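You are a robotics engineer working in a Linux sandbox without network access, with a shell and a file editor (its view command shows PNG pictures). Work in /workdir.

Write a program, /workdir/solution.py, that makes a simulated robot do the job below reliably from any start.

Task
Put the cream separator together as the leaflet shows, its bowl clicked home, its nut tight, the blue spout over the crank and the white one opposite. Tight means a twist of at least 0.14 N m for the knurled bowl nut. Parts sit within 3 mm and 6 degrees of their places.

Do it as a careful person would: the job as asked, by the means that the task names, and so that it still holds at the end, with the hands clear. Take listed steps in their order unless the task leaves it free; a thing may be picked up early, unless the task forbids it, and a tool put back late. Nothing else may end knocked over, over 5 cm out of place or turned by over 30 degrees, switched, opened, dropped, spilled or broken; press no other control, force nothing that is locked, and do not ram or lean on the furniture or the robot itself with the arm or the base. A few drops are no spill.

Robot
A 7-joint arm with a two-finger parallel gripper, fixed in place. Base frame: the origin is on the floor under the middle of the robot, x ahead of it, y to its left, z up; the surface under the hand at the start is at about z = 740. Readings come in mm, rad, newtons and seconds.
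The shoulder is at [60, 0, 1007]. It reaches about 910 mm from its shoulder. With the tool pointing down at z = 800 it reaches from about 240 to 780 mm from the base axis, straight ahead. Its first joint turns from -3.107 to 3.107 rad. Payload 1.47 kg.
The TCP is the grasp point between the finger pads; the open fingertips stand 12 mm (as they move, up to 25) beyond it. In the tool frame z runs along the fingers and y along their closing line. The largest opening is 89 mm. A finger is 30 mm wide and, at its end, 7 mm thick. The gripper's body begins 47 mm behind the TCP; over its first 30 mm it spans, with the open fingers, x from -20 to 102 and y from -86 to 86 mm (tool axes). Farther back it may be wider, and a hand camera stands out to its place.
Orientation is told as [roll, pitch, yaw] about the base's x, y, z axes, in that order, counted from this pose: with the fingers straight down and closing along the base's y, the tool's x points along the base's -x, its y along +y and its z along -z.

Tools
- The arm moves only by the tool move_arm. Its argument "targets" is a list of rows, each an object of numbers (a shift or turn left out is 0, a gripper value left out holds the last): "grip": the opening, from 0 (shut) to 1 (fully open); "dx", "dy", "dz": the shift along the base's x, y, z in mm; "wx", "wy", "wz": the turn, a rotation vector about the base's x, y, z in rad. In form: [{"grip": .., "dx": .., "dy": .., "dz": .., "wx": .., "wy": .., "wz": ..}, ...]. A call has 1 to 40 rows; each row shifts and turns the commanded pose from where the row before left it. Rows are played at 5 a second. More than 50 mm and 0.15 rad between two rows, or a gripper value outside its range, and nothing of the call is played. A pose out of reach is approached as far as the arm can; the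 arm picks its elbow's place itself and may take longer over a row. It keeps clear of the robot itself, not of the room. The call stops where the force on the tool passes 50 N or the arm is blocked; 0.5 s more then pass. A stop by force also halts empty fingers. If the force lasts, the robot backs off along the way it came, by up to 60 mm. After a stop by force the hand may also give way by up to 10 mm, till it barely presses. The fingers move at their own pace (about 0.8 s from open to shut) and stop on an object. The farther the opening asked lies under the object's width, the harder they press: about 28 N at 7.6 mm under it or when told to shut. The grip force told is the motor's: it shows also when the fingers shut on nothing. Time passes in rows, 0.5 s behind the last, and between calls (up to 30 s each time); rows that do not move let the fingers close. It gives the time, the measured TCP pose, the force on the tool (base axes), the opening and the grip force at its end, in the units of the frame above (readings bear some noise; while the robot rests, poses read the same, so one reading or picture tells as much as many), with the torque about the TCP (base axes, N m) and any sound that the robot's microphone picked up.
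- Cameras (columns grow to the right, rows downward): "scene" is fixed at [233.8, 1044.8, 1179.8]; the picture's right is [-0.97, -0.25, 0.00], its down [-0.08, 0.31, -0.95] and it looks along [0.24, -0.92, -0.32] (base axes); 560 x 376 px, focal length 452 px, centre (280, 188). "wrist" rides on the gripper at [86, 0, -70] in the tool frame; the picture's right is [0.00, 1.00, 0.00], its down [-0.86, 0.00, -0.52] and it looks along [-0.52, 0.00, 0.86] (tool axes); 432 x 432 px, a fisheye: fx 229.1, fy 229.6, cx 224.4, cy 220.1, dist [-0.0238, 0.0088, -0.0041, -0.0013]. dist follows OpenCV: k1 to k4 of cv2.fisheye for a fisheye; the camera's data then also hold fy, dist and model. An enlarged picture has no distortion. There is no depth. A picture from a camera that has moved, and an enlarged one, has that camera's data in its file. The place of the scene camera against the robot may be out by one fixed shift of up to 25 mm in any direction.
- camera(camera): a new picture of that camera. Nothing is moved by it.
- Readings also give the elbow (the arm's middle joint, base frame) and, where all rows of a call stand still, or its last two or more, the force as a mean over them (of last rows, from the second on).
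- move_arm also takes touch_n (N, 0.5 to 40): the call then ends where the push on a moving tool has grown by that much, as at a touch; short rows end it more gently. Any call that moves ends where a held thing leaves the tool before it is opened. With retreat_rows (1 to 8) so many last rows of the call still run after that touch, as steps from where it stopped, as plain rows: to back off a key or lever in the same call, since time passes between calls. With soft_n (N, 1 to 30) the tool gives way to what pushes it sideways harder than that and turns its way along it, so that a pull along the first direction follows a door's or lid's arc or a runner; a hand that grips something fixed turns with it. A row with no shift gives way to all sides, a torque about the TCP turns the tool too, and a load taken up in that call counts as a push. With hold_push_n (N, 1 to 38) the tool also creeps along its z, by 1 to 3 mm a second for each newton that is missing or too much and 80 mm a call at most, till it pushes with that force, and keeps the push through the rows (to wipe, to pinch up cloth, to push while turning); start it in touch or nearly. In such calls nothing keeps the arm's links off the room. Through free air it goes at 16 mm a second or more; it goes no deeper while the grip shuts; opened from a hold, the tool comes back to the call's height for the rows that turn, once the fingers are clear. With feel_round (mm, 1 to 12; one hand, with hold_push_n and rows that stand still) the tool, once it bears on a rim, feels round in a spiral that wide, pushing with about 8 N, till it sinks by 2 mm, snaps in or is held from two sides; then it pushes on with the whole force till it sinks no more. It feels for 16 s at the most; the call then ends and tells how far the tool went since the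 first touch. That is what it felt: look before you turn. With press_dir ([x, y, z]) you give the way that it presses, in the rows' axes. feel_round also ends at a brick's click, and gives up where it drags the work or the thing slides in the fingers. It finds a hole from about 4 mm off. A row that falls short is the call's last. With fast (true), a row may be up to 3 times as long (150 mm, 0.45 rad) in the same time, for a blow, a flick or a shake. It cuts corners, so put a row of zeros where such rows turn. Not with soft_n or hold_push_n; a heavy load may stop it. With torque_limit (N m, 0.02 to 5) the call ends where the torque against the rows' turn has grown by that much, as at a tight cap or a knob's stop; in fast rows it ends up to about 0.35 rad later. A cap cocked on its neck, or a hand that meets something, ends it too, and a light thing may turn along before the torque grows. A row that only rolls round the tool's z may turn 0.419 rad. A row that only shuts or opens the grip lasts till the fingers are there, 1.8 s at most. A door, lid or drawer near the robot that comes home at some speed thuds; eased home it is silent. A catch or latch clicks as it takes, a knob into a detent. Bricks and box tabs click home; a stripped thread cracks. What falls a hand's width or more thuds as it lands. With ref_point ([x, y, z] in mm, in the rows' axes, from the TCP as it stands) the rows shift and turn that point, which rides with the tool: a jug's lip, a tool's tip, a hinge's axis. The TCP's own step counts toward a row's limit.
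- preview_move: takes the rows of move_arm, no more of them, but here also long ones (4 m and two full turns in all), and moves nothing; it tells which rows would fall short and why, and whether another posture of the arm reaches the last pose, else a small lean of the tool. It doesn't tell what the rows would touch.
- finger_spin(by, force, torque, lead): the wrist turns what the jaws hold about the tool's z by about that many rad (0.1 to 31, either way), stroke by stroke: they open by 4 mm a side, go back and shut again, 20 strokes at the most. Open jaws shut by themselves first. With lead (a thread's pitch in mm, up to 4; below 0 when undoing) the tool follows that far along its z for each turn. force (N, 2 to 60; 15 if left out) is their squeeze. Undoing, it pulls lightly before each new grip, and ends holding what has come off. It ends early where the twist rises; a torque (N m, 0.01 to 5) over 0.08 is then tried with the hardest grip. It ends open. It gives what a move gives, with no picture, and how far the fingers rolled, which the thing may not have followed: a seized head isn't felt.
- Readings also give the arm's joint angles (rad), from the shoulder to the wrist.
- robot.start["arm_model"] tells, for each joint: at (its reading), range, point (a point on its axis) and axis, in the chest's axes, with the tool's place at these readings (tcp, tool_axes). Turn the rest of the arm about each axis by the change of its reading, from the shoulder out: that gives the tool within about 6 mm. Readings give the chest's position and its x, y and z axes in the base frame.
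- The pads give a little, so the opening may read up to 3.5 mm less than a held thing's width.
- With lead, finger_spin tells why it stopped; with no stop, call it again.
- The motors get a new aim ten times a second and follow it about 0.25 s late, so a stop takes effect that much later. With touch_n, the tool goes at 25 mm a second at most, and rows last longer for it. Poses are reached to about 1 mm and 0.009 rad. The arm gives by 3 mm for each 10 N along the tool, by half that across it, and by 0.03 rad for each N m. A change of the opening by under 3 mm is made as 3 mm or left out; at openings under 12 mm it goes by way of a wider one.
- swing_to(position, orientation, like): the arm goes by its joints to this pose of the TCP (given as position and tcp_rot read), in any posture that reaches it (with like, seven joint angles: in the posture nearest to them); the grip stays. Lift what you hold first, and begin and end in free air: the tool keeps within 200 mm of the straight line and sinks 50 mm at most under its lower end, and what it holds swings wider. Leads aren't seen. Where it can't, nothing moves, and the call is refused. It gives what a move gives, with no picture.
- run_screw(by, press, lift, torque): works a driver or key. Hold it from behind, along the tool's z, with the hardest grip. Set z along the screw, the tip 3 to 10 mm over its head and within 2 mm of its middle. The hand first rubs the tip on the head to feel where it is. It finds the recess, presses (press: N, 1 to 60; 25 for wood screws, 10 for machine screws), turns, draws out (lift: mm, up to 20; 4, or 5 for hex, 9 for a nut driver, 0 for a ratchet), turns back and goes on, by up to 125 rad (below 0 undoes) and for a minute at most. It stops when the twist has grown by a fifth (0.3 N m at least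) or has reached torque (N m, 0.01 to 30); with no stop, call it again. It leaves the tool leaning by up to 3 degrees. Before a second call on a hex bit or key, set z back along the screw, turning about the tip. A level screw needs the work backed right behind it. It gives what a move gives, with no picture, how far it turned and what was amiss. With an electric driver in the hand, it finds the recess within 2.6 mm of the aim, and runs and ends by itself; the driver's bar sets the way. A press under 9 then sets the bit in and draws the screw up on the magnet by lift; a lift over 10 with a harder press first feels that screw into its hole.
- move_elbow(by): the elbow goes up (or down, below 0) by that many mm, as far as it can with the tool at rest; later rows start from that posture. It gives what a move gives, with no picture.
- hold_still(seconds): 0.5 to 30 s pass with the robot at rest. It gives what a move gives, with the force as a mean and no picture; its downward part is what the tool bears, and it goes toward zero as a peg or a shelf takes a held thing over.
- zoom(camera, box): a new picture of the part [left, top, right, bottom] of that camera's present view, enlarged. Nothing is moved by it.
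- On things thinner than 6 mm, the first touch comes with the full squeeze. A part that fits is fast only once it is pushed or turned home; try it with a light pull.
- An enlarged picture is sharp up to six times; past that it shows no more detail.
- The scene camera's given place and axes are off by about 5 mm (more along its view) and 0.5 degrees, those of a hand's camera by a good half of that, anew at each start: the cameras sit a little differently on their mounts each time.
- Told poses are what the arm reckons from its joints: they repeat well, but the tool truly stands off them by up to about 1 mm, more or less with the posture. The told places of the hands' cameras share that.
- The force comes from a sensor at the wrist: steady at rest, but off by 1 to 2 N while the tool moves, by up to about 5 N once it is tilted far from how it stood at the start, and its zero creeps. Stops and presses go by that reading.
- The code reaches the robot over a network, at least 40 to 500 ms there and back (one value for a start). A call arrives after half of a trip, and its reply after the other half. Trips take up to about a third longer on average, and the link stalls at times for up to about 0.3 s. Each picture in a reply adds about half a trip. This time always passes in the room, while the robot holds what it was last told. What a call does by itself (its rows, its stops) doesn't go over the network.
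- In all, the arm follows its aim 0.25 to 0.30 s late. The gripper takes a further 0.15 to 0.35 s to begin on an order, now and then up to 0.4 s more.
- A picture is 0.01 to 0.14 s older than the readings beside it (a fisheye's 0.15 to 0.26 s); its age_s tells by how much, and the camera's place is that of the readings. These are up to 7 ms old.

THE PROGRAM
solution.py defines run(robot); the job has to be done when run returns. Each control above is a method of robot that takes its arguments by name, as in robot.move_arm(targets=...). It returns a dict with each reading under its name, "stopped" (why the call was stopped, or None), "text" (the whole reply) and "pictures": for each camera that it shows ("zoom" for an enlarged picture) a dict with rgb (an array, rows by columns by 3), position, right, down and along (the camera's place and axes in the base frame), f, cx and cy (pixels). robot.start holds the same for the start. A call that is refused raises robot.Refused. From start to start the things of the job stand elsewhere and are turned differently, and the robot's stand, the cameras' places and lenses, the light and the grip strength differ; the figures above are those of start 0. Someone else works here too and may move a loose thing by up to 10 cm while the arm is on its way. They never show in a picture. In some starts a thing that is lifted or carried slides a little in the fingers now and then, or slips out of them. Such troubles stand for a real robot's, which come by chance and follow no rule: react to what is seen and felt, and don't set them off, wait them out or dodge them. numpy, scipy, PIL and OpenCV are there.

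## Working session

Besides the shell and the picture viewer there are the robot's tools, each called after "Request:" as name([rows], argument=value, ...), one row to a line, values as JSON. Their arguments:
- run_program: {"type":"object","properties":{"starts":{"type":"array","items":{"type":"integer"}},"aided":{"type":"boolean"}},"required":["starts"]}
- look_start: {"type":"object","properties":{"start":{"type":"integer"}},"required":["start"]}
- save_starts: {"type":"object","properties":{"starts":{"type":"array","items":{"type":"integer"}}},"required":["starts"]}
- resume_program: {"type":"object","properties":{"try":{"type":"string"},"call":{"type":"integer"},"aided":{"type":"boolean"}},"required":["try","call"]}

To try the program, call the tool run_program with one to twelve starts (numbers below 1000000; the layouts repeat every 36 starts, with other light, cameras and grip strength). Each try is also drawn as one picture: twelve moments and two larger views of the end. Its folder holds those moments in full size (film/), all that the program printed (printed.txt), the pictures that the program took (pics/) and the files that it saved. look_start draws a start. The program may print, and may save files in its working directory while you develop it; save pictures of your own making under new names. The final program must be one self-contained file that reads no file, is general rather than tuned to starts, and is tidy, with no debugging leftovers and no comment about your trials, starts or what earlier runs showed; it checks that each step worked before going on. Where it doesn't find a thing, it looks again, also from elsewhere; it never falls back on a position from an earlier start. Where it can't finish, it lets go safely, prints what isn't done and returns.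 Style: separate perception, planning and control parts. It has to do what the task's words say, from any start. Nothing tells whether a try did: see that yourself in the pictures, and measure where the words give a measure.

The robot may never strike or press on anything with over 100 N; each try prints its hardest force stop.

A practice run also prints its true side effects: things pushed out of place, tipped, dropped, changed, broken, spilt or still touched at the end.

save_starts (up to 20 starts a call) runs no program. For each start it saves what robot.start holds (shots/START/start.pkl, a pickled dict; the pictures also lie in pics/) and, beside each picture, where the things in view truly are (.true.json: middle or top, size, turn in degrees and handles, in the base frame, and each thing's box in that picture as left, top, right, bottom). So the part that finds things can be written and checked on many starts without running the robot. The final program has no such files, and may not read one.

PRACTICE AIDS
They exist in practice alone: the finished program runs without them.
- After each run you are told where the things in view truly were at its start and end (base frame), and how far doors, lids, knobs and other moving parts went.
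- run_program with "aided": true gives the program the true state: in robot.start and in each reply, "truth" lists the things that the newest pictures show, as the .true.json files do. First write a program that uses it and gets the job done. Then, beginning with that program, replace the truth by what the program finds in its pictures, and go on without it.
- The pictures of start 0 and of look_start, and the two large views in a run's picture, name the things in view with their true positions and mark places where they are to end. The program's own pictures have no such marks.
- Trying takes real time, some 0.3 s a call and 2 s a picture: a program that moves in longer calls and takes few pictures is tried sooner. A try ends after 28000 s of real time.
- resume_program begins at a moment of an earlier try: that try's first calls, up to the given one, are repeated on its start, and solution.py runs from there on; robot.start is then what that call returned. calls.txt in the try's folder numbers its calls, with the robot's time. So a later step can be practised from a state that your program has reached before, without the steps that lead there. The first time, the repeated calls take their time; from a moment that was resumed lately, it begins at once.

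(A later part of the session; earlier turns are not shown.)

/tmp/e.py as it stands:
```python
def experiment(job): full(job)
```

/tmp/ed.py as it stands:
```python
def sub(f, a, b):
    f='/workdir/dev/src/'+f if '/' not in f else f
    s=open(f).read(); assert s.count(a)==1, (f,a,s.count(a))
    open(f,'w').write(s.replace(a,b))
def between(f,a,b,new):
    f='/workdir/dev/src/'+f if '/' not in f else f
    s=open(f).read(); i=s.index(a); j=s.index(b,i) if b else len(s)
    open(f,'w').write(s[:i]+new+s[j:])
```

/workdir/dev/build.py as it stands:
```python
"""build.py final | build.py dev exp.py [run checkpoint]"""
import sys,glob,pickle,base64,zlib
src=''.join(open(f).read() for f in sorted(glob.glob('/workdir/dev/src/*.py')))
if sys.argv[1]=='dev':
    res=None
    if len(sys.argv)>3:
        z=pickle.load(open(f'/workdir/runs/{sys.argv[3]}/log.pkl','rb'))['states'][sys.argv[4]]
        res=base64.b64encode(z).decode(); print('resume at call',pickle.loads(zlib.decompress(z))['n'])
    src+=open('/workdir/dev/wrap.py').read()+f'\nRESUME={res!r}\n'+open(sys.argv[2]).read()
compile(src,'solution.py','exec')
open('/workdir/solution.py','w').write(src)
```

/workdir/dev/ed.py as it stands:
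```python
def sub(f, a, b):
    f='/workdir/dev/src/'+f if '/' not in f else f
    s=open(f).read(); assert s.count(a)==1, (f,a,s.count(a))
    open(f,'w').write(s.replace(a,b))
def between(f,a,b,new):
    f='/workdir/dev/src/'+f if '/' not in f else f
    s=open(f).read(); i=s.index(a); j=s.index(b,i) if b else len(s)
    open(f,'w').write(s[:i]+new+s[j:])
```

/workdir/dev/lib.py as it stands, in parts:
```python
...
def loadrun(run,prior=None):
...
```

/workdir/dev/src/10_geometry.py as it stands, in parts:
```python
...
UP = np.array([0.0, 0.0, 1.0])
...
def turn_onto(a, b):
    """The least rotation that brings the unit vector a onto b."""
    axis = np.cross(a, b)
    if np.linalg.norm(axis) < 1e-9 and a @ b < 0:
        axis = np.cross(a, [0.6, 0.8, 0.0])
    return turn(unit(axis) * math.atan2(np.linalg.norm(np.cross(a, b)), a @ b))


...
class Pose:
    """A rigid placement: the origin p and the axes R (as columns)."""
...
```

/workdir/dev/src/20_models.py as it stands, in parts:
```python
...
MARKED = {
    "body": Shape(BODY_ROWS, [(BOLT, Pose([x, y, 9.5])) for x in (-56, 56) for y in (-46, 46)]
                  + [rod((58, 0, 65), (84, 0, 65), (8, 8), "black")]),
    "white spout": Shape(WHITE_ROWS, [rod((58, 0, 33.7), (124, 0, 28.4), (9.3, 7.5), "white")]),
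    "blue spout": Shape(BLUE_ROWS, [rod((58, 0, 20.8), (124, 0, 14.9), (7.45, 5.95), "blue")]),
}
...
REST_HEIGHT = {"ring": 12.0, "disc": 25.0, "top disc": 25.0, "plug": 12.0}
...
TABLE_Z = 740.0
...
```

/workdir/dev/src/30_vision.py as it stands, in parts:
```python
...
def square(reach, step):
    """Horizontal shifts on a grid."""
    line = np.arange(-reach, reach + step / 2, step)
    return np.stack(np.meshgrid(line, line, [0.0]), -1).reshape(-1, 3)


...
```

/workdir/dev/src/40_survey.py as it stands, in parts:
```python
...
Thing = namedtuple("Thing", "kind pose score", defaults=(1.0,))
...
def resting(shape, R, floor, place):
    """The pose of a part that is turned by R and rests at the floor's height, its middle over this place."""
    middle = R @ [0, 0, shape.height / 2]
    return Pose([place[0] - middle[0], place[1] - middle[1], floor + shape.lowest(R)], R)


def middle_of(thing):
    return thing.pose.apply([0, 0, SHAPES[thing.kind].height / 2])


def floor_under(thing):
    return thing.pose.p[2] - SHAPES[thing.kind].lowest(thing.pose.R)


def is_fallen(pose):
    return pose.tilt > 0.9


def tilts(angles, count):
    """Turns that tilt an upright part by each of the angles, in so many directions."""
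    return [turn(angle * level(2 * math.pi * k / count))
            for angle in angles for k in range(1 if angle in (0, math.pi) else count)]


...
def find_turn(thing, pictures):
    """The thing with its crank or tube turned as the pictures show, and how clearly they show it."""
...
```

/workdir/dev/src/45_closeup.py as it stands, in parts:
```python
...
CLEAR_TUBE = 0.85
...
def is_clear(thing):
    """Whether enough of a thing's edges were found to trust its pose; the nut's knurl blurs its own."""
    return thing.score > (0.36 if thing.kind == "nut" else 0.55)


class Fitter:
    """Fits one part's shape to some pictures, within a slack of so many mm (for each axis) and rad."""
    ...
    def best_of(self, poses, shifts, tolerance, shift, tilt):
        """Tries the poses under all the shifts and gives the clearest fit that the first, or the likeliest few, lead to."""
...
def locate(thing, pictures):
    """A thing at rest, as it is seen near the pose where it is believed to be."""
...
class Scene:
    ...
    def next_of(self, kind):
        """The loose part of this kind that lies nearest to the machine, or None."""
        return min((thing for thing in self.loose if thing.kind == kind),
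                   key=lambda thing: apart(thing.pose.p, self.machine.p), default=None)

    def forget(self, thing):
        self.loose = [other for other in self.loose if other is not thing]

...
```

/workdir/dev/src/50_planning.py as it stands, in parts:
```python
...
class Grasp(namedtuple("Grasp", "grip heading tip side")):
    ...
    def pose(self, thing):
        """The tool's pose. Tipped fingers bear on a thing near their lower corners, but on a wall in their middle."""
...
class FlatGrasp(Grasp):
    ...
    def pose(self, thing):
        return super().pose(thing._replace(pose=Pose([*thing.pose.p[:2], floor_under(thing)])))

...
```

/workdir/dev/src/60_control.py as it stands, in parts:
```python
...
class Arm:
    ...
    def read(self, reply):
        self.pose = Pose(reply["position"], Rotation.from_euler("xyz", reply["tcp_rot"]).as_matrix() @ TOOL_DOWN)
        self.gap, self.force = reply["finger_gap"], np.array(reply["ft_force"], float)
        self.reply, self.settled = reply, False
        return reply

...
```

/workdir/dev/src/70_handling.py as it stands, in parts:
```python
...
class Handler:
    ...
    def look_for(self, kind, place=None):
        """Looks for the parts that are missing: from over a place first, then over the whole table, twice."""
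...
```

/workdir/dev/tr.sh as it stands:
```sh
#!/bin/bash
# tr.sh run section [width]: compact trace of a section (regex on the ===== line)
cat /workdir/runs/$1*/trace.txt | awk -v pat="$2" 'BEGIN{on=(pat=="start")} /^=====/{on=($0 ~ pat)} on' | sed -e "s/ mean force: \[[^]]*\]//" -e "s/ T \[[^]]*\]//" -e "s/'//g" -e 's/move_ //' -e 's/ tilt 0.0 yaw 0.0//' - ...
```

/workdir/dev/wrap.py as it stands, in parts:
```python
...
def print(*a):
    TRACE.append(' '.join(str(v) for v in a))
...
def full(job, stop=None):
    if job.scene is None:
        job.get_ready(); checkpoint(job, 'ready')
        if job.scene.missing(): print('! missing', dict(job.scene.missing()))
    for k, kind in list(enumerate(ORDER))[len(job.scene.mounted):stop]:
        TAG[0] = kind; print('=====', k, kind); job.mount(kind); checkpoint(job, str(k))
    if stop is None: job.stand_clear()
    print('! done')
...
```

```bash
cd /workdir; python3 - <<'E'
exec(open('/workdir/dev/ed.py').read())
between('45_closeup.py','def locate(thing','def locate_tipped_ring','''def locate(thing, pictures):
    """A thing at rest, as it is seen near the pose where it is believed to be. One view tells little of a slight
    tilt, so the thing is taken to stand upright on the table or its holder where that fits as well."""
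    fitter, propped = Fitter(thing.kind, pictures), thing.pose.tilt > 0.005
    plain = thing.pose.R if is_fallen(thing.pose) else turn_onto(thing.pose.axis, UP) @ thing.pose.R
    found = fitter.best_of([thing.pose], square(10, 1.0), 0.7, [2, 2, 2 * propped], 0.05 * propped)
    if found.score < 0.7 and (thing.kind != "nut" or not is_clear(found)):
        poses = [resting(fitter.shape, R @ plain, floor_under(thing), middle_of(thing))
                 for R in tilts((0, 0.1, 0.22, 0.36), 10)]
        sight = middle_of(thing) - pictures[0].camera.p
        shifts = np.vstack([square(12, 1.5) + rise * sight / sight[2] for rise in (-7, 0, 7)])
        other = fitter.best_of(poses, shifts, 1.0, [2, 2, 2], 0.06)
        found = other if other.score > found.score + 0.1 else found
    if 0.005 < found.pose.tilt < 0.25:
        for floor in {TABLE_Z, TABLE_Z + REST_HEIGHT.get(thing.kind, 0)}:
            if abs(floor_under(found) - floor) < 8:
                upright = Pose([*middle_of(found)[:2], floor], plain)
                other = fitter.best_of([upright], square(12, 1.0), 0.7, [2, 2, 0], 0)
                found = other if other.score > found.score - 0.02 else found
    if thing.kind in MARKED and is_clear(found):
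        turned, clearness = find_turn(found, pictures)
        found = turned if clearness > CLEAR_TUBE else found
    return found


''')
E
cat dev/refit.py; cat > /tmp/c.py <<'E'
exec(open('/workdir/dev/lib.py').read())
import sys,re
for run in sys.argv[1:]:
    rig,pics=loadrun(run)
    tr=open(f'/workdir/runs/{run}/trace.txt').read()
    for i in map(int,re.findall(r'picture (\d+)\nSEE',tr)):
        p=pics[i]; (m,kind),P,R,share,wp,wR=p.items[0]
        if Pose(P,R).tilt>0.005 and Pose(P,R).tilt<0.25:
            t0=time.time(); r=locate(Thing(kind,Pose(wp,wR)),[p])
            print(run,i,kind,P,'%.1f %.2f'%(math.degrees(Pose(P,R).tilt),share),'->',r.pose.p,'%.1f %.2f'%(math.degrees(r.pose.tilt),r.score),'%.1fs'%(time.time()-t0),flush=True)
E
(python3 /tmp/c.py 053_start3 052_start9 052_start2 052_start10 050_start2 > /tmp/o1 2>&1 & python3 /tmp/c.py 052_start11 052_start3 041_start1 041_start5 050_start9 050_start0 > /tmp/o2 2>&1; wait); cat /tmp/o1 /tmp/o2
```

```text
"""refit.py kindregex runs...: redo SEE / ON fits of runs with the present code"""
exec(open('/workdir/dev/lib.py').read())
import sys,re
for run in sys.argv[2:]:
    rig,pics=loadrun(run); tr=open(glob.glob(f'/workdir/runs/{run}*/trace.txt')[0]).read().split('\n'); print('==',run); last=None
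    for a,b in zip(tr,tr[1:]):
        m=re.search(r'picture (\d+)$',a)
        if not m or not pics[int(m[1])].items: continue
        i=int(m[1]); p=pics[i]; it=p.items[0]; kind=it[0][1]
        if not re.search(sys.argv[1],kind): continue
        was=Pose(it[4],it[5]); t=time.time()
        if b.startswith('SEE'):
            if last is not None and last.kind==kind and apart(last.pose.p,was.p)<15: was=last.pose
            r=last=locate(Thing(kind,was),[p]); print(i,'SEE',kind,r.pose.p,'tilt %.1f yaw %.1f sc %.2f'%(r.pose.tilt*57.3,bearing(r.pose.R[:,0])*57.3,r.score),'| old',it[1],'yaw %.1f %.2f'%(bearing(it[2][:,0])*57.3,it[3]),'%.1fs'%(time.time()-t))
        elif b.startswith('ON') or b.startswith('! OFF'):
            r=locate_on_machine(kind,was,[p]); o=was.inverse()@r.pose; print(i,'ON ',kind,o.p,'tilt %.1f yaw %.1f sc %.2f'%(o.tilt*57.3,bearing(o.R[:,0])*57.3,r.score),is_home(r,was),'| old',b[:70],'%.1fs'%(time.time()-t))
053_start3 12 plug [677.92  58.81 756.39] 8.0 0.83 -> [687.41  64.93 752.  ] 0.0 0.88 0.3s
053_start3 13 plug [679.24  63.78 755.15] 5.6 0.86 -> [687.13  64.92 752.  ] 0.0 0.88 0.2s
053_start3 14 plug [691.3   65.26 750.81] 3.0 0.95 -> [691.41  65.26 750.73] 3.1 0.94 0.4s
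053_start3 17 plug [689.29  66.41 751.21] 1.7 0.98 -> [689.3   66.43 751.21] 1.8 0.98 0.3s
053_start3 18 plug [687.72  65.41 751.91] 0.5 0.94 -> [687.09  65.08 752.  ] 0.0 0.94 0.2s
052_start9 115 white spout [ 427.39 -143.16  741.18] 0.5 0.81 -> [ 427.37 -143.15  741.17] 0.5 0.81 1.3s
052_start2 34 carrier [497.38  15.89 747.24] 14.0 0.89 -> [497.38  15.89 747.25] 14.0 0.89 0.3s
052_start2 35 carrier [497.44  15.7  746.79] 14.1 0.90 -> [497.44  15.7  746.78] 14.0 0.90 0.4s
052_start10 129 white spout [ 640.25 -265.78  741.4 ] 0.6 0.78 -> [ 640.27 -265.77  741.4 ] 0.6 0.78 1.3s
050_start2 37 carrier [497.2   15.84 746.96] 14.0 0.91 -> [497.2   15.84 746.97] 14.0 0.90 0.3s
050_start2 38 carrier [497.33  15.76 746.69] 14.1 0.91 -> [497.33  15.76 746.68] 14.1 0.91 0.3s
050_start2 142 top disc [758.85 188.53 743.42] 7.3 0.54 -> [758.09 188.07 743.35] 7.8 0.53 0.9s
041_start1 156 plug [584.66 104.55 753.41] 2.7 0.70 -> [588.25 105.52 752.  ] 0.0 0.90 0.1s
```

```bash
cd /workdir; python3 - <<'E'
exec(open('/workdir/dev/ed.py').read())
sub('45_closeup.py','other.score > found.score - 0.02','other.score > found.score - 0.06')
E
python3 /tmp/c.py 053_start3 050_start2; echo "def experiment(job): full(job, 3)" > /tmp/e.py; python3 dev/build.py dev /tmp/e.py 052_start0 0
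```

```text
053_start3 12 plug [677.92  58.81 756.39] 8.0 0.83 -> [687.41  64.93 752.  ] 0.0 0.88 0.3s
053_start3 13 plug [679.24  63.78 755.15] 5.6 0.86 -> [687.13  64.92 752.  ] 0.0 0.88 0.2s
053_start3 14 plug [691.3   65.26 750.81] 3.0 0.95 -> [691.41  65.26 750.73] 3.1 0.94 0.3s
053_start3 17 plug [689.29  66.41 751.21] 1.7 0.98 -> [687.38  65.15 752.  ] 0.0 0.95 0.3s
053_start3 18 plug [687.72  65.41 751.91] 0.5 0.94 -> [687.09  65.08 752.  ] 0.0 0.94 0.2s
050_start2 37 carrier [497.2   15.84 746.96] 14.0 0.91 -> [497.2   15.84 746.97] 14.0 0.90 0.3s
050_start2 38 carrier [497.33  15.76 746.69] 14.1 0.91 -> [497.33  15.76 746.68] 14.1 0.91 0.3s
050_start2 142 top disc [758.85 188.53 743.42] 7.3 0.54 -> [758.09 188.07 743.35] 7.8 0.53 0.9s
resume at call 68
```

Request:
resume_program(try="052_start0", call=68)

```text
start 0: the program ran to its end; ended at 278 s after 67 calls; force stops 0; side effects: none; picture: runs/054_start0/film.png
truly, at the start (base frame, mm): bowl ring middle [382.0, 241.0, 753.0], turned -85.0 degrees; disc carrier middle [695.0, 445.0, 762.0], turned 166.0 degrees; separator disc middle [489.0, 449.0, 771.0], turned -92.0 degrees; separator disc middle [487.0, 379.0, 771.0], turned -92.0 degrees; separator disc middle [484.0, 309.0, 771.0], turned -92.0 degrees; separator disc middle [481.0, 239.0, 771.0], turned -92.0 degrees; separator disc middle [573.0, 446.0, 771.0], turned -92.0 degrees; separator disc middle [570.0, 376.0, 771.0], turned -92.0 degrees; separator disc middle [568.0, 306.0, 771.0], turned -92.0 degrees; top disc middle [565.0, 236.0, 777.0], turned -92.0 degrees; bowl hood middle [363.0, 513.0, 768.0], turned -34.0 degrees; skim milk spout middle [480.0, -233.0, 764.0], turned 102.0 degrees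; cream spout middle [425.0, -469.0, 756.0], turned 175.0 degrees; float chamber middle [663.0, -139.0, 763.0], turned -8.0 degrees; milk float middle [378.0, 12.0, 750.0], turned 79.0 degrees; milk tank middle [714.0, -445.0, 784.0], turned 153.0 degrees
truly, at the end (base frame, mm): bowl ring middle [530.0, -1.0, 874.0], turned -89.0 degrees; disc carrier middle [531.0, 0.0, 899.0], turned 117.0 degrees; separator disc middle [489.0, 449.0, 771.0], turned -92.0 degrees; separator disc middle [487.0, 379.0, 771.0], turned -92.0 degrees; separator disc middle [484.0, 309.0, 771.0], turned -92.0 degrees; separator disc middle [481.0, 239.0, 771.0], turned -92.0 degrees; separator disc middle [573.0, 446.0, 771.0], turned -92.0 degrees; separator disc middle [570.0, 376.0, 771.0], turned -92.0 degrees; separator disc middle [568.0, 306.0, 771.0], turned -92.0 degrees; top disc middle [565.0, 236.0, 777.0], turned -92.0 degrees; bowl hood middle [363.0, 513.0, 768.0], turned -34.0 degrees; skim milk spout middle [480.0, -233.0, 764.0], turned 102.0 degrees; cream spout middle [425.0, -469.0, 756.0], turned 175.0 degrees; float chamber middle [663.0, -139.0, 763.0], turned -8.0 degrees; milk float middle [378.0, 12.0, 750.0], turned 79.0 degrees; milk tank middle [714.0, -445.0, 784.0], turned 153.0 degrees
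! done
```

```bash
cd /workdir; cat > /tmp/e.py <<'E'
def experiment(job):
    job.arm.aim = job.arm.pose; job.scene.stand = Pose([381.9, 241.4, 740]); job.scene.forget(job.scene.next_of('ring'))
    job.hand.look_for('ring', np.array([384., 224, 851])); full(job, 2)
E
python3 dev/build.py dev /tmp/e.py 052_start0 0
```

```text
resume at call 68
```

Request:
resume_program(try="052_start0", call=98)

```text
start 0: the program ran to its end; ended at 402 s after 106 calls; force stops 0; side effects: none; picture: runs/055_start0/film.png
truly, at the start (base frame, mm): bowl ring middle [382.0, 241.0, 753.0], turned -85.0 degrees; disc carrier middle [695.0, 445.0, 762.0], turned 166.0 degrees; separator disc middle [489.0, 449.0, 771.0], turned -92.0 degrees; separator disc middle [487.0, 379.0, 771.0], turned -92.0 degrees; separator disc middle [484.0, 309.0, 771.0], turned -92.0 degrees; separator disc middle [481.0, 239.0, 771.0], turned -92.0 degrees; separator disc middle [573.0, 446.0, 771.0], turned -92.0 degrees; separator disc middle [570.0, 376.0, 771.0], turned -92.0 degrees; separator disc middle [568.0, 306.0, 771.0], turned -92.0 degrees; top disc middle [565.0, 236.0, 777.0], turned -92.0 degrees; bowl hood middle [363.0, 513.0, 768.0], turned -34.0 degrees; skim milk spout middle [480.0, -233.0, 764.0], turned 102.0 degrees; cream spout middle [425.0, -469.0, 756.0], turned 175.0 degrees; float chamber middle [663.0, -139.0, 763.0], turned -8.0 degrees; milk float middle [378.0, 12.0, 750.0], turned 79.0 degrees; milk tank middle [714.0, -445.0, 784.0], turned 153.0 degrees
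truly, at the end (base frame, mm): bowl ring middle [531.0, 0.0, 874.0], turned -112.0 degrees; disc carrier middle [695.0, 445.0, 762.0], turned 166.0 degrees; separator disc middle [489.0, 449.0, 771.0], turned -92.0 degrees; separator disc middle [487.0, 379.0, 771.0], turned -92.0 degrees; separator disc middle [484.0, 309.0, 771.0], turned -92.0 degrees; separator disc middle [481.0, 239.0, 771.0], turned -92.0 degrees; separator disc middle [573.0, 446.0, 771.0], turned -92.0 degrees; separator disc middle [570.0, 376.0, 771.0], turned -92.0 degrees; separator disc middle [568.0, 306.0, 771.0], turned -92.0 degrees; top disc middle [565.0, 236.0, 777.0], turned -92.0 degrees; bowl hood middle [363.0, 513.0, 768.0], turned -34.0 degrees; skim milk spout middle [480.0, -233.0, 764.0], turned 102.0 degrees; cream spout middle [425.0, -469.0, 756.0], turned 175.0 degrees; float chamber middle [663.0, -139.0, 763.0], turned -8.0 degrees; milk float middle [378.0, 12.0, 750.0], turned 79.0 degrees; milk tank middle [714.0, -445.0, 784.0], turned 153.0 degrees
! LOST ring [390.57 217.21 749.73] ['set_on', 'pick_up', '_shut', 'shut_on'] call 88
! LOST ring [394.8  216.71 749.34] ['set_on', 'pick_up', '_shut', 'shut_on'] call 108
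! LOST ring [370.23 257.04 751.34] ['set_on', 'lay_ring', 'target_on'] call 139
! done
```

```bash
cd /workdir; dev/tr.sh 055_start0 '1 ring' 200 | head -70
```

```text
===== 1 ring
GRASP ring FlatGrasp heading 0.58 (out 0.58) tip 0.00 side 1
 #75 swing {} t220 [371.2, 242.9, 993.0] F [0.1, 0.1, -0.4] gap 88.8 0.0 
 #76 {d: [0.0, 0.0, 0.0], g: 17.5} t222 [371.1, 242.8, 992.8] F [-0.1, 0.0, -0.2] gap 17.7 0.0
 #77 {d: [0.0, 0.0, -170.3]} t224 [371.4, 242.5, 822.6] F [0.1, 0.2, 0.0] gap 17.7 0.1 
p2 SEE ring [390.34 217.05 749.92] tilt 16.2 yaw 1.1 moved [2.34 0.05 9.92] share 0.96
GRASP ring Grasp heading 0.29 (out 0.58) tip 0.00 side 1
 #79 {d: [0.0, 0.0, 183.2]} t228 [371.0, 242.3, 1005.6] F [0.1, 0.1, -0.3] gap 17.7 0.0 
 #80 swing {} t230 [378.1, 257.8, 1008.5] F [-0.4, 0.2, -0.4] gap 17.7 0.2 
 #81 {d: [0.0, 0.0, -168.8]} t232 [377.7, 257.8, 838.5] F [0.0, -0.1, -0.3] gap 17.7 0.0 
p3 SEE ring [390.19 217.04 749.98] tilt 16.2 yaw 1.1 moved [-0.15 -0.01  0.06] share 0.97
 #83 {d: [1.9, -6.9, -42.4]} t234 [380.1, 250.3, 797.0] F [0.0, 0.0, -0.1] gap 17.7 0.0 
 #84 {touch_n: 4, d: [0.8, -2.8, -17.4]} t236 [381.1, 248.8, 782.1] F [0.1, -0.5, 0.6] gap 17.7 0.0 TOUCH
p4 SEE ring [390.57 217.21 749.73] tilt 16.0 yaw 1.1 moved [ 0.38  0.17 -0.24] share 0.97
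 #86 {d: [0.0, 0.0, 0.0], g: 0.0} t240 [380.9, 248.6, 782.2] F [-0.3, -0.2, 0.6] gap 0.0 22.8 | the held thing left the tool; the commanded pose is now the measured one
 #87 {d: [0.0, 0.0, 0.0], g: 17.5} t241 [380.9, 248.6, 782.2] F [0.0, 0.1, -0.2] gap 17.9 0.0
 #88 {d: [-2.6, 9.4, 57.0]} t243 [378.1, 258.0, 839.6] F [0.0, -0.2, -0.1] gap 17.9 0.1 
! LOST ring [390.57 217.21 749.73] [set_on, pick_up, _shut, shut_on] call 88
 #89 {d: [0.0, 0.0, 162.5]} t245 [377.5, 257.8, 1002.9] F [0.1, 0.1, 0.0] gap 17.9 0.0 
 #90 swing {} t247 [422.9, 189.7, 1060.6] F [-0.2, -0.1, -0.2] gap 17.9 0.0 
 #91 {d: [0.0, 0.0, 0.0], g: 88.8} t249 [422.9, 189.9, 1059.3] F [0.0, 0.1, -0.2] gap 88.8 0.1
p5  #93 swing {} t251 [378.1, 258.5, 1060.2] F [-0.1, 0.0, -0.2] gap 88.8 0.1 
p6 SURVEY {ring: 1} -> ring [393 216   0] t0 0.51
GRASP ring FlatGrasp heading 0.58 (out 0.58) tip 0.00 side 1
 #95 swing {} t254 [376.7, 241.9, 992.5] F [0.0, -0.1, 0.0] gap 88.8 0.1 
 #96 {d: [0.0, 0.0, 0.0], g: 17.5} t257 [376.5, 242.1, 992.8] F [0.1, 0.0, -0.1] gap 17.7 0.1
 #97 {d: [0.0, 0.0, -170.3]} t259 [376.1, 242.2, 823.0] F [0.4, 0.7, 0.1] gap 17.7 0.0 
p7 SEE ring [394.51 216.65 749.58] tilt 15.7 yaw 0.1 moved [1.51 0.65 9.58] share 0.95
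GRASP ring Grasp heading 3.53 (out 0.57) tip 0.00 side -1
 #99 {d: [0.0, 0.0, 183.2]} t263 [376.4, 241.5, 1005.0] F [0.2, -0.3, -0.4] gap 17.7 0.0 
 #100 swing {} t267 [377.9, 256.9, 1008.5] F [0.1, 0.0, -0.2] gap 17.7 0.0 
 #101 {d: [0.0, 0.0, -169.5]} t269 [378.2, 256.6, 838.5] F [0.1, 0.0, 0.0] gap 17.7 0.0 
p8 SEE ring [394.12 216.49 749.43] tilt 15.8 yaw 0.1 moved [-0.38 -0.16 -0.16] share 0.97
 #103 {d: [2.5, -7.2, -42.5]} t272 [380.6, 249.1, 796.9] F [0.2, 0.1, -0.3] gap 17.7 0.1 
 #104 {touch_n: 4, d: [1.2, -2.8, -17.3]} t274 [381.9, 246.8, 782.4] F [0.0, -0.4, 0.3] gap 17.7 0.1 TOUCH
p9 SEE ring [394.8  216.71 749.34] tilt 15.6 yaw 0.1 moved [ 0.68  0.22 -0.09] share 0.96
 #106 {d: [0.0, 0.0, 0.0], g: 0.0} t277 [381.8, 247.0, 782.3] F [0.0, 0.1, -0.2] gap 0.0 22.1 | the held thing left the tool; the commanded pose is now the measured one
 #107 {d: [0.0, 0.0, 0.0], g: 17.5} t279 [381.9, 247.1, 782.4] F [0.2, 0.2, -0.2] gap 17.9 0.1
 #108 {d: [-3.5, 9.5, 56.2]} t280 [378.1, 256.9, 838.4] F [-0.2, 0.0, -0.2] gap 17.9 0.0 
! LOST ring [394.8  216.71 749.34] [set_on, pick_up, _shut, shut_on] call 108
 #109 {d: [0.0, 0.0, 163.4]} t282 [378.1, 256.8, 1001.9] F [0.7, -0.2, -0.4] gap 17.9 0.1 
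 #110 swing {} t286 [424.2, 187.7, 1060.1] F [-0.1, 0.4, -0.1] gap 17.9 0.0 
 #111 {d: [0.0, 0.0, 0.0], g: 88.8} t289 [424.2, 187.7, 1060.1] F [-0.1, 0.1, -0.1] gap 88.8 0.0
p10  #113 swing {} t292 [381.3, 255.5, 1060.0] F [-0.1, 0.0, 0.0] gap 88.8 0.0 
p11 SURVEY {ring: 1} -> ring [396 208   0] t0 0.52
GRASP ring FlatGrasp heading 0.30 (out 0.55) tip 0.00 side -1
 #115 swing {} t296 [405.4, 179.2, 993.7] F [0.0, 0.1, -0.1] gap 88.8 0.0 
 #116 {d: [0.0, 0.0, 0.0], g: 17.5} t299 [405.6, 178.8, 993.5] F [0.0, 0.1, -0.3] gap 17.9 0.0
 #117 {d: [0.0, 0.0, -170.3]} t301 [405.0, 179.3, 822.6] F [0.5, 0.1, -0.1] gap 17.9 0.0 
p12 SEE ring [397.53 208.32 748.75] tilt 14.9 yaw -0.0 moved [1.53 0.32 8.75] share 0.92
GRASP ring FlatGrasp heading 0.30 (out 0.55) tip 0.00 side -1
 #119 {d: [0.0, 0.0, 183.2]} t305 [404.9, 179.4, 1006.3] F [0.1, 0.1, -0.2] gap 17.9 0.0 
 #120 swing {} t306 [407.0, 179.4, 1005.6] F [0.0, 0.2, -0.3] gap 17.9 0.0 
 #121 {d: [0.0, 0.0, -183.4]} t308 [407.3, 179.0, 822.5] F [-0.3, 0.1, -0.7] gap 17.9 0.1 
p13 SEE ring [397.49 208.08 748.77] tilt 14.8 yaw -0.0 moved [-0.04 -0.24  0.02] share 0.92
 #123 {d: [-0.7, -0.4, -43.0]} t311 [406.4, 179.0, 779.3] F [0.1, 0.1, -0.3] gap 17.9 0.1 
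 #124 {touch_n: 4, d: [-0.2, -0.1, -15.0]} t313 [406.5, 178.9, 765.6] F [-0.3, 0.0, 0.2] gap 17.9 0.1 TOUCH
p14 SEE ring [397.71 207.97 749.17] tilt 14.8 yaw -0.1 moved [ 0.22 -0.11  0.4 ] share 0.96
 #126 {touch_n: 2, d: [0.0, 0.0, -6.0]} t316 [406.7, 179.0, 765.6] F [-0.1, 0.1, -0.1] gap 17.9 0.0 TOUCH
 #127 {d: [0.0, 0.0, -6.0]} t317 [406.7, 179.1, 765.5] F [-5.8, -2.8, 14.5] gap 17.9 0.1 
 #128 {d: [0.0, 0.0, 0.0], g: 3.5} t319 [408.0, 179.4, 765.2] F [-3.1, -2.0, 13.6] gap 8.5 18.0
 #129 {d: [0.0, 0.0, 6.0]} t321 [406.7, 178.7, 765.5] F [0.3, -0.1, 0.2] gap 8.5 17.0 
 #130 {touch_n: 15, d: [0.0, 0.0, 25.0]} t322 [406.8, 178.8, 790.7] F [0.1, 0.0, -0.3] gap 8.5 16.8 
 #131 {d: [0.0, 0.0, 35.0]} t324 [406.3, 179.3, 825.5] F [-0.2, -0.1, -0.3] gap 8.5 16.8 
p15 HELD ring d [-0.13  0.53 -0.78] w [ 0.41 -0.58 -0.15] share 0.92 world [397.63 207.76 809.33] tilt 15.4 yaw 0.2
 #133 {touch_n: 12, d: [0.0, 0.0, 120.0]} t331 [406.5, 179.3, 945.5] F [0.1, 0.1, -0.3] gap 8.5 16.6 
 #134 {d: [0.0, 0.0, 60.2]} t333 [405.8, 179.0, 1005.7] F [0.0, 0.1, -0.4] gap 8.5 16.7 
 #135 swing {} t335 [379.8, 244.1, 1022.5] F [-0.1, 0.3, -0.5] gap 8.5 17.0 
 #136 {d: [0.0, 0.0, -216.0]} t337 [379.3, 243.4, 805.8] F [0.5, 0.3, -0.1] gap 8.5 16.7 
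 #137 {touch_n: 3, d: [0.0, 0.0, -32.0]} t340 [379.7, 243.9, 781.1] F [-0.1, 0.2, 0.1] gap 8.5 16.4 TOUCH
```

```bash
cd /workdir; dev/tr.sh 055_start0 '1 ring' 200 | tail -n +71 | head -48; grep -h -A12 "^TIPPED" runs/05[02]*/trace.txt runs/041*/trace.txt | grep "TIPPED\|touch_n': 4" | cut -c1-150
```

```text
 #138 {d: [0.0, 0.0, 0.0], g: 14.8} t342 [379.8, 243.9, 781.5] F [0.9, -0.3, 1.0] gap 14.5 0.1
 #139 {d: [-17.8, 23.9, 43.8]} t343 [360.9, 267.7, 824.8] F [0.1, -0.1, -0.6] gap 14.5 0.1 
! LOST ring [370.23 257.04 751.34] [set_on, lay_ring, target_on] call 139
 #140 {d: [0.0, 0.0, 195.2]} t345 [362.0, 267.2, 1020.0] F [0.4, 0.1, -0.8] gap 14.5 0.0 
 #141 swing {} t347 [400.7, 228.2, 1060.3] F [0.0, 0.0, -0.3] gap 14.5 0.1 
 #142 {d: [0.0, 0.0, 0.0], g: 88.8} t349 [400.4, 228.3, 1060.1] F [-0.1, 0.1, -0.3] gap 88.3 0.0
p16  #144 swing {} t352 [347.7, 292.2, 1060.2] F [-0.2, 0.2, -0.3] gap 88.3 0.1 
p17 SURVEY {ring: 1} -> ring [370 255   0] t0 0.47
GRASP ring FlatGrasp heading 0.69 (out 0.69) tip 0.00 side 1
 #146 swing {} t355 [350.7, 278.2, 993.3] F [0.0, 0.0, -0.4] gap 88.3 0.1 
 #147 {d: [0.0, 0.0, 0.0], g: 17.5} t358 [350.6, 278.3, 993.7] F [-0.1, 0.0, -0.2] gap 17.2 0.1
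 #148 {d: [0.0, 0.0, -170.5]} t360 [350.3, 278.5, 822.8] F [0.0, -0.4, -0.1] gap 17.2 0.0 
p18 SEE ring [370.82 256.79 750.17] tilt 16.7 yaw 1.6 moved [ 0.82  1.79 10.17] share 0.98
GRASP ring Grasp heading 0.85 (out 0.69) tip 0.00 side -1
 #150 {d: [0.0, 0.0, 183.2]} t363 [350.4, 278.0, 1005.7] F [0.0, 0.3, 0.0] gap 16.8 0.0 
 #151 swing {} t365 [402.1, 229.4, 1007.7] F [0.0, 0.0, -0.3] gap 17.2 0.1 
 #152 {d: [0.0, 0.0, -168.0]} t367 [402.1, 229.7, 840.4] F [0.3, 0.3, -0.2] gap 17.2 0.0 
p19 SEE ring [370.73 256.74 750.29] tilt 16.8 yaw 1.6 moved [-0.09 -0.05  0.13] share 0.98
 #154 {d: [-5.2, 4.4, -42.3]} t370 [397.2, 234.0, 798.2] F [-0.4, 0.2, -0.2] gap 16.8 0.0 
 #155 {touch_n: 4, d: [-2.1, 1.8, -17.4]} t372 [395.8, 235.9, 782.2] F [-0.3, 0.2, 0.3] gap 16.8 0.1 TOUCH
p20 SEE ring [370.85 256.59 750.11] tilt 16.5 yaw 1.6 moved [ 0.12 -0.16 -0.19] share 0.97
 #157 {d: [0.0, 0.0, 0.0], g: 0.0} t374 [394.8, 235.4, 782.3] F [-0.1, 0.0, 0.4] gap 8.7 27.8
 #158 {touch_n: 15, d: [0.0, 0.0, 25.0]} t376 [395.4, 235.6, 806.7] F [0.1, 0.0, -0.4] gap 8.7 27.5 
 #159 {d: [0.0, 0.0, 35.0]} t378 [395.4, 236.3, 842.0] F [-0.2, 0.1, 0.4] gap 8.7 28.1 
p21 HELD ring d [-0.43 -0.62 -0.36] w [-0.59 -0.18  0.09] share 0.97 world [370.14 257.26 810.29] tilt 17.1 yaw 1.8
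 #161 {d: [0.0, 0.0, 180.8]} t381 [394.5, 235.7, 1022.7] F [0.2, 0.0, -0.8] gap 8.7 28.2 
 #162 swing {} t383 [530.5, -35.9, 1008.8] F [-0.2, 0.3, 0.0] gap 8.7 27.6 
 #163 {d: [0.0, 0.0, -23.1]} t385 [530.3, -35.4, 985.5] F [-0.3, 0.5, 0.0] gap 8.7 27.8 
p22 HELD ring d [ 0.03  0.08 -0.  ] w [-0.25  0.02 -0.01] share 0.96 world [529.86   3.19 960.71] tilt 5.4 yaw -47.9
 #165 {touch_n: 3, d: [0.0, 0.0, -73.8]} t389 [530.2, -35.4, 911.8] F [-0.3, 0.1, 0.1] gap 8.7 27.7 
p23 HELD ring d [0.02 0.02 0.06] w [-0.1  -0.68 -1.37] share 0.87 world [529.71   2.8  887.03] tilt 5.4 yaw -46.4
 #167 {d: [0.5, -0.7, -0.0]} t392 [530.7, -36.7, 911.9] F [-0.2, 0.1, -0.1] gap 8.7 27.8 
p24 HELD ring d [0.04 0.01 0.01] w [-0.03 -0.01  0.  ] share 0.86 world [529.98   2.11 887.32] tilt 5.1 yaw -46.4
 #169 {touch_n: 2, d: [0.0, 0.0, -9.9]} t396 [531.2, -37.1, 901.7] F [-0.1, 0.2, -0.2] gap 8.7 28.1 
 #170 {touch_n: 2, d: [0.0, -1.8, 0.0]} t397 [531.4, -38.2, 901.7] F [-1.0, 1.9, 0.0] gap 8.7 27.6 
 #171 {d: [0.0, 0.0, 0.0], g: 14.8} t398 [531.2, -38.2, 901.7] F [-0.2, 0.1, -0.1] gap 14.5 0.1
 #172 {d: [0.3, -20.0, 51.9]} t400 [530.9, -58.9, 954.0] F [-0.3, 0.3, -0.1] gap 14.5 0.1 
p25 ON ring [0.45 0.61 0.72] tilt 0.7 yaw -0.0 share 0.81
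 #174 hold_ {seconds: 0.5} t402 [531.1, -58.7, 953.9] F [-0.3, 0.2, -0.1] gap 14.5 0.1
== checkpoint 1 call 174
! done
TIPPED [381.77 255.77 750.45] tilt 16.8 yaw 0.3 moved [-0.2  14.59 -1.55] share 0.97
 #115 move_ {'touch_n': 4, 'd': [-0.2, 2.7, -17.4]} t237 [384.0, 224.4, 782.3] F [-1.0, -0.9, 2.4] T [-0.02, 0.02, -0.01] gap 17.2 0.7 
TIPPED [416.52 267.34 750.66] tilt 17.1 yaw 0.9 moved [-14.89   1.2   -1.34] share 0.95
 #97 move_ {'touch_n': 4, 'd': [-2.6, -0.1, -17.4]} t176 [448.8, 268.1, 781.6] F [1.2, -0.2, 1.1] T [0.03, 0.1, -0.01] gap 17.1 0.0 
TIPPED [495.21 141.09 750.48] tilt 16.8 yaw -0.0 moved [-1.41 14.22 -1.52] share 0.97
 #94 move_ {'touch_n': 4, 'd': [-0.6, 2.7, -17.4]} t187 [501.4, 110.3, 782.0] F [0.0, -0.5, 0.7] T [0.06, 0.02, 0.02] gap 17.6 0.1 stops so far: 1, th
TIPPED [350.11 325.59 750.5 ] tilt 17.2 yaw 1.2 moved [-12.6    6.74  -1.5 ] share 0.98
 #94 move_ {'touch_n': 4, 'd': [-2.3, 1.2, -17.4]} t191 [378.2, 310.5, 781.9] F [0.1, -0.3, 0.3] T [0.0, -0.01, 0.01] gap 17.8 0.0 stopped in row 4: T
TIPPED [381.4  255.79 750.29] tilt 16.9 yaw 0.5 moved [-0.38 14.43 -1.71] share 0.98
 #92 move_ {'touch_n': 4, 'd': [-0.3, 2.7, -17.4]} t200 [384.6, 224.4, 781.9] F [0.1, -0.8, 2.3] T [-0.03, -0.03, -0.01] gap 17.9 0.3 
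TIPPED [461.26 207.93 750.36] tilt 17.0 yaw 1.3 moved [-12.76   5.39  -1.64] share 0.98
 #97 move_ {'touch_n': 4, 'd': [-2.5, 1.0, -17.4]} t209 [490.9, 196.0, 781.6] F [-0.1, 0.3, 1.8] T [0.01, -0.01, -0.01] gap 17.3 0.0 
TIPPED [431.   190.15 750.32] tilt 17.2 yaw 1.2 moved [-13.18   4.9   -1.68] share 0.98
 #94 move_ {'touch_n': 4, 'd': [-2.4, 0.9, -17.4]} t167 [461.3, 178.7, 781.3] F [1.0, -0.7, 1.6] T [0.02, 0.01, -0.01] gap 17.3 0.4 
TIPPED [417.46 267.6  750.61] tilt 17.2 yaw -0.1 moved [-13.89   1.41  -1.39] share 0.96
 #94 move_ {'touch_n': 4, 'd': [-2.6, 0.2, -17.4]} t187 [448.8, 264.8, 781.5] F [1.2, -0.2, 0.9] T [0.05, 0.12, -0.01] gap 18.0 0.3 stopped in row 4: 
TIPPED [494.64 140.48 749.78] tilt 16.3 yaw 0.0 moved [-2.19 13.65 -2.22] share 0.96
 #97 move_ {'touch_n': 4, 'd': [-0.8, 2.8, -17.4]} t198 [503.8, 110.0, 780.0] F [0.3, -0.6, 0.0] T [0.09, 0.03, 0.0] gap 17.3 0.1 
TIPPED [349.76 325.24 750.59] tilt 17.2 yaw 1.2 moved [-12.85   6.87  -1.41] share 0.98
 #92 move_ {'touch_n': 4, 'd': [-2.3, 1.2, -17.4]} t199 [378.3, 310.7, 781.8] F [-0.1, -0.1, 0.5] T [0.01, -0.01, 0.0] gap 17.8 0.0 
TIPPED [405.68 227.35 752.12] tilt 0.1 yaw 0.0 moved [-0.27  8.49  0.12] share 0.96
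TIPPED [404.7  240.66 751.45] tilt 19.1 yaw -0.1 moved [-0.73 13.08 -0.67] share 0.95
 #112 move_ {'touch_n': 4, 'd': [0.5, 2.1, -18.4]} t168 [398.0, 211.7, 783.5] F [0.1, -0.6, 0.0] T [0.09, 0.01, 0.0] gap 17.6 0.1 
TIPPED [419.51 263.85 750.34] tilt 17.2 yaw 1.4 moved [-11.17   7.24  -1.66] share 0.96
 #92 move_ {'touch_n': 4, 'd': [-2.3, 1.6, -18.3]} t150 [445.6, 245.5, 781.0] F [-0.2, 0.0, 0.9] T [-0.01, -0.07, 0.01] gap 17.7 0.1 stopped in row 4:
TIPPED [361.67 379.86 750.09] tilt 16.7 yaw 0.2 moved [-5.62 13.32 -1.91] share 0.96
 #92 move_ {'touch_n': 4, 'd': [-1.2, 2.7, -18.3]} t146 [375.0, 350.8, 782.0] F [0.1, 0.0, 0.8] T [0.03, -0.01, -0.02] gap 17.5 0.0 stopped in row 4: 
TIPPED [331.88 328.9  750.57] tilt 17.0 yaw 0.2 moved [-14.5    0.54  -1.43] share 0.86
 #114 move_ {'touch_n': 4, 'd': [-2.8, 0.1, -18.3]} t201 [364.2, 328.0, 781.2] F [-0.1, -1.7, 2.9] T [0.04, 0.01, -0.02] gap 17.3 0.2 
TIPPED [349.37 326.05 750.34] tilt 17.2 yaw 1.0 moved [-13.41   7.35  -1.66] share 0.98
 #94 move_ {'touch_n': 4, 'd': [-2.4, 1.3, -18.3]} t182 [377.7, 311.0, 782.0] F [-0.2, 0.6, 0.6] T [-0.01, 0.05, 0.01] gap 17.0 0.1 stopped in row 4: 
```

```bash
cd /workdir; dev/tr.sh 052_start11 '1 ring' 200 | tail -n 26 | head -24;  grep -h "HELD ring\|SLID ring" runs/04[01]*/trace.txt runs/05*/trace.txt | awk '{ if ($0 ~ /world \[[0-9. -]* 8[01][0-9]\./) print }' | cut -c1-140; grep -h -B1 -A1 "ON ring\|OFF ring" runs/04[01]*/trace.txt runs/05*/trace.txt | grep " ring" | cut -c1-100
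```

```text
p28 SEE ring [431.04 190.32 750.57] tilt 17.2 yaw 1.2 moved [0.04 0.17 0.25] share 0.98
 #93 {d: [-6.0, 2.4, -42.2]} t166 [462.7, 177.7, 797.6] F [0.5, -0.2, -0.1] gap 17.3 0.0 
 #94 {touch_n: 4, d: [-2.4, 0.9, -17.4]} t167 [461.3, 178.7, 781.3] F [1.0, -0.7, 1.6] gap 17.3 0.4 
p29 SEE ring [430.87 190.17 750.63] tilt 17.1 yaw 1.2 moved [-0.18 -0.15  0.06] share 0.96
 #96 {d: [0.0, 0.0, 0.0], g: 0.0} t169 [460.9, 178.5, 780.8] F [0.7, -0.9, 1.0] gap 8.6 27.6
 #97 {touch_n: 15, d: [0.0, 0.0, 25.0]} t171 [460.4, 178.5, 805.4] F [0.4, -0.2, -0.4] gap 8.6 28.4 
 #98 {d: [0.0, 0.0, 35.0]} t172 [460.1, 178.7, 840.6] F [0.1, -0.4, -0.2] gap 8.6 27.3 
p30 ! SLID ring d [-0.46 -1.07 -0.91] w [ 5.3   0.61 -0.26] share 0.93 world [429.79 190.37 811.84] tilt 11.9 yaw 0.8
 #100 {d: [0.0, 0.0, 176.4]} t175 [459.7, 178.8, 1017.4] F [0.7, -0.2, -0.7] gap 8.6 27.6 
 #101 swing {} t177 [624.9, -135.0, 1009.1] F [0.5, -0.2, 0.0] gap 8.6 28.2 
 #102 {d: [0.0, 0.0, -23.1]} t178 [624.8, -134.0, 985.6] F [0.7, -0.1, -0.5] gap 8.6 27.6 
p31 HELD ring d [-0.06  0.    0.26] w [-0.29 -0.03  0.01] share 0.95 world [630.54 -98.4  960.44] tilt 5.5 yaw -78.4
 #104 {touch_n: 3, d: [0.0, 0.0, -73.8]} t182 [624.9, -134.1, 913.1] F [0.5, -0.3, -0.1] gap 8.6 27.3 
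p32 HELD ring d [ 0.08  0.04 -0.06] w [-0.21  0.03 -0.01] share 0.86 world [630.82 -98.46 887.58] tilt 5.7 yaw -78.3
 #106 {d: [-0.5, -0.2, -0.7]} t183 [624.7, -134.5, 911.7] F [0.7, -0.2, -0.1] gap 8.6 27.5 
p33 HELD ring d [0.   0.02 0.04] w [-0.06  0.03 -0.01] share 0.86 world [630.79 -98.26 886.65] tilt 5.3 yaw -78.3
 #108 {d: [-0.5, -0.2, 0.4]} t184 [623.9, -134.9, 912.2] F [0.7, -0.3, -0.1] gap 8.6 27.9 
p34 HELD ring d [-0.02  0.    0.03] w [-0.03 -0.02  0.01] share 0.86 world [629.76 -98.86 886.99] tilt 5.1 yaw -78.4
 #110 {d: [0.7, 0.5, 0.3]} t186 [624.6, -134.0, 912.6] F [0.6, -0.2, -0.2] gap 8.6 28.1 
 #111 {touch_n: 2, d: [0.0, 0.0, -10.2]} t188 [624.6, -134.3, 902.5] F [0.6, -0.3, -0.1] gap 8.6 28.7 
 #112 {touch_n: 2, d: [-0.3, -1.8, 0.0]} t188 [624.1, -135.7, 902.6] F [0.7, -0.3, -0.1] gap 8.6 27.5 
 #113 {d: [0.0, 0.0, 0.0], g: 14.8} t190 [624.1, -135.6, 902.7] F [0.6, -0.3, -0.1] gap 14.4 0.0
 #114 {d: [-2.5, -14.6, 53.6]} t191 [621.6, -150.6, 955.7] F [0.7, 0.0, -0.4] gap 14.4 0.0 
p35 ON ring [0.29 0.79 0.33] tilt 0.3 yaw 0.0 share 0.78
HELD ring d [-0.88 -0.46 -0.36] w [ 0.21  0.66 -0.1 ] share 0.90 world [414.68 210.69 810.96] tilt 17.0 yaw 0.1
HELD ring d [-0.41 -0.25 -0.5 ] w [ 0.67  0.2  -0.03] share 0.93 world [424.61 274.63 810.38] tilt 15.9 yaw 0.1
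HELD ring d [-0.82 -0.94  1.86] w [-1.4   0.61 -0.08] share 0.82 world [404.26 241.06 810.91] tilt 20.5 yaw -0.1
HELD ring d [-1.03 -0.52  0.07] w [ 1.05  1.54 -0.23] share 0.92 world [419.17 263.38 810.83] tilt 16.3 yaw 0.7
HELD ring d [-1.45 -1.09 -0.75] w [ 2.04  0.86 -0.16] share 0.95 world [361.62 380.9  810.63] tilt 14.7 yaw -0.1
! SLID ring d [-0.45 -0.58 -0.4 ] w [ 3.    0.19 -0.03] share 0.94 world [331.05 328.6  809.92] tilt 14.0 yaw 0.2
HELD ring d [-0.53 -0.64 -0.58] w [ 0.62  0.14 -0.03] share 0.95 world [348.85 326.29 810.7 ] tilt 16.3 yaw 1.0
HELD ring d [-0.12 -1.48 -0.92] w [ 1.82 -0.3   0.13] share 0.97 world [381.78 256.07 810.38] tilt 14.7 yaw 0.2
! SLID ring d [ 0.04 -0.79 -1.5 ] w [ 3.37 -1.21  0.52] share 0.88 world [416.16 268.06 812.18] tilt 13.8 yaw 1.0
HELD ring d [ 0.02 -0.89 -0.21] w [-0.53 -0.16  0.08] share 0.92 world [494.55 141.65 810.58] tilt 17.1 yaw -0.0
HELD ring d [-0.48 -0.8  -0.44] w [-0.09 -0.22  0.09] share 0.96 world [350.15 326.01 810.42] tilt 16.9 yaw 1.2
! SLID ring d [-0.79 -1.67 -0.89] w [ 4.21  0.29 -0.13] share 0.97 world [381.46 257.05 810.88] tilt 12.4 yaw 0.5
HELD ring d [-0.86 -0.89 -0.42] w [ 1.8   0.84 -0.39] share 0.95 world [460.41 207.34 810.34] tilt 15.4 yaw 1.1
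! SLID ring d [-0.46 -1.07 -0.91] w [ 5.3   0.61 -0.26] share 0.93 world [429.79 190.37 811.84] tilt 11.9 yaw 0.8
HELD ring d [-0.87 -0.88 -0.13] w [ 0.39  0.47 -0.2 ] share 0.92 world [416.78 267.43 810.54] tilt 16.5 yaw -0.1
HELD ring d [ 1.16 -0.77 -1.18] w [ 2.45 -0.06  0.03] share 0.93 world [494.92 141.07 810.67] tilt 13.8 yaw -0.1
HELD ring d [-0.18  0.66  1.38] w [-2.7  -0.2   0.05] share 0.96 world [349.88 325.36 808.81] tilt 19.8 yaw 1.6
HELD ring d [-0.8  -1.25 -1.51] w [ 2.07  1.55 -0.7 ] share 0.97 world [381.22 256.7  810.97] tilt 14.7 yaw 0.9
HELD ring d [-0.13  0.53 -0.78] w [ 0.41 -0.58 -0.15] share 0.92 world [397.63 207.76 809.33] tilt 15.4 yaw 0.2
HELD ring d [-0.43 -0.62 -0.36] w [-0.59 -0.18  0.09] share 0.97 world [370.14 257.26 810.29] tilt 17.1 yaw 1.8
ON ring [-0.45  0.07  0.05] tilt 0.3 yaw 0.0 share 0.84
ON ring [-0.53 -0.26 -0.29] tilt 0.6 yaw -0.0 share 0.86
ON ring [ 1.21  0.44 -0.11] tilt 0.3 yaw -0.0 share 0.75
ON ring [ 0.3  -0.17  0.58] tilt 0.8 yaw -0.0 share 0.81
ON ring [ 0.49 -0.38  0.12] tilt 0.3 yaw -0.0 share 0.79
ON ring [-0.4  -0.54 -0.05] tilt 0.5 yaw 0.0 share 0.79
ON ring [0.71 0.16 0.3 ] tilt 0.2 yaw -0.0 share 0.81
ON ring [0.73 0.28 0.25] tilt 0.4 yaw -0.0 share 0.82
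ON ring [-0.27 -0.51 -0.11] tilt 0.3 yaw 0.0 share 0.71
ON ring [ 0.32 -0.17  0.2 ] tilt 0.6 yaw -0.0 share 0.82
ON ring [0.9  0.81 0.57] tilt 0.1 yaw 0.0 share 0.78
ON ring [0.54 0.29 0.24] tilt 0.3 yaw -0.0 share 0.78
ON ring [0.29 0.79 0.33] tilt 0.3 yaw 0.0 share 0.78
ON ring [ 0.82 -0.12  0.32] tilt 0.4 yaw -0.0 share 0.84
ON ring [0.73 0.03 0.13] tilt 0.3 yaw -0.0 share 0.81
ON ring [1.05 0.36 0.25] tilt 0.1 yaw 0.0 share 0.76
ON ring [0.7  0.48 0.25] tilt 0.2 yaw -0.0 share 0.78
ON ring [0.45 0.61 0.72] tilt 0.7 yaw -0.0 share 0.81
```

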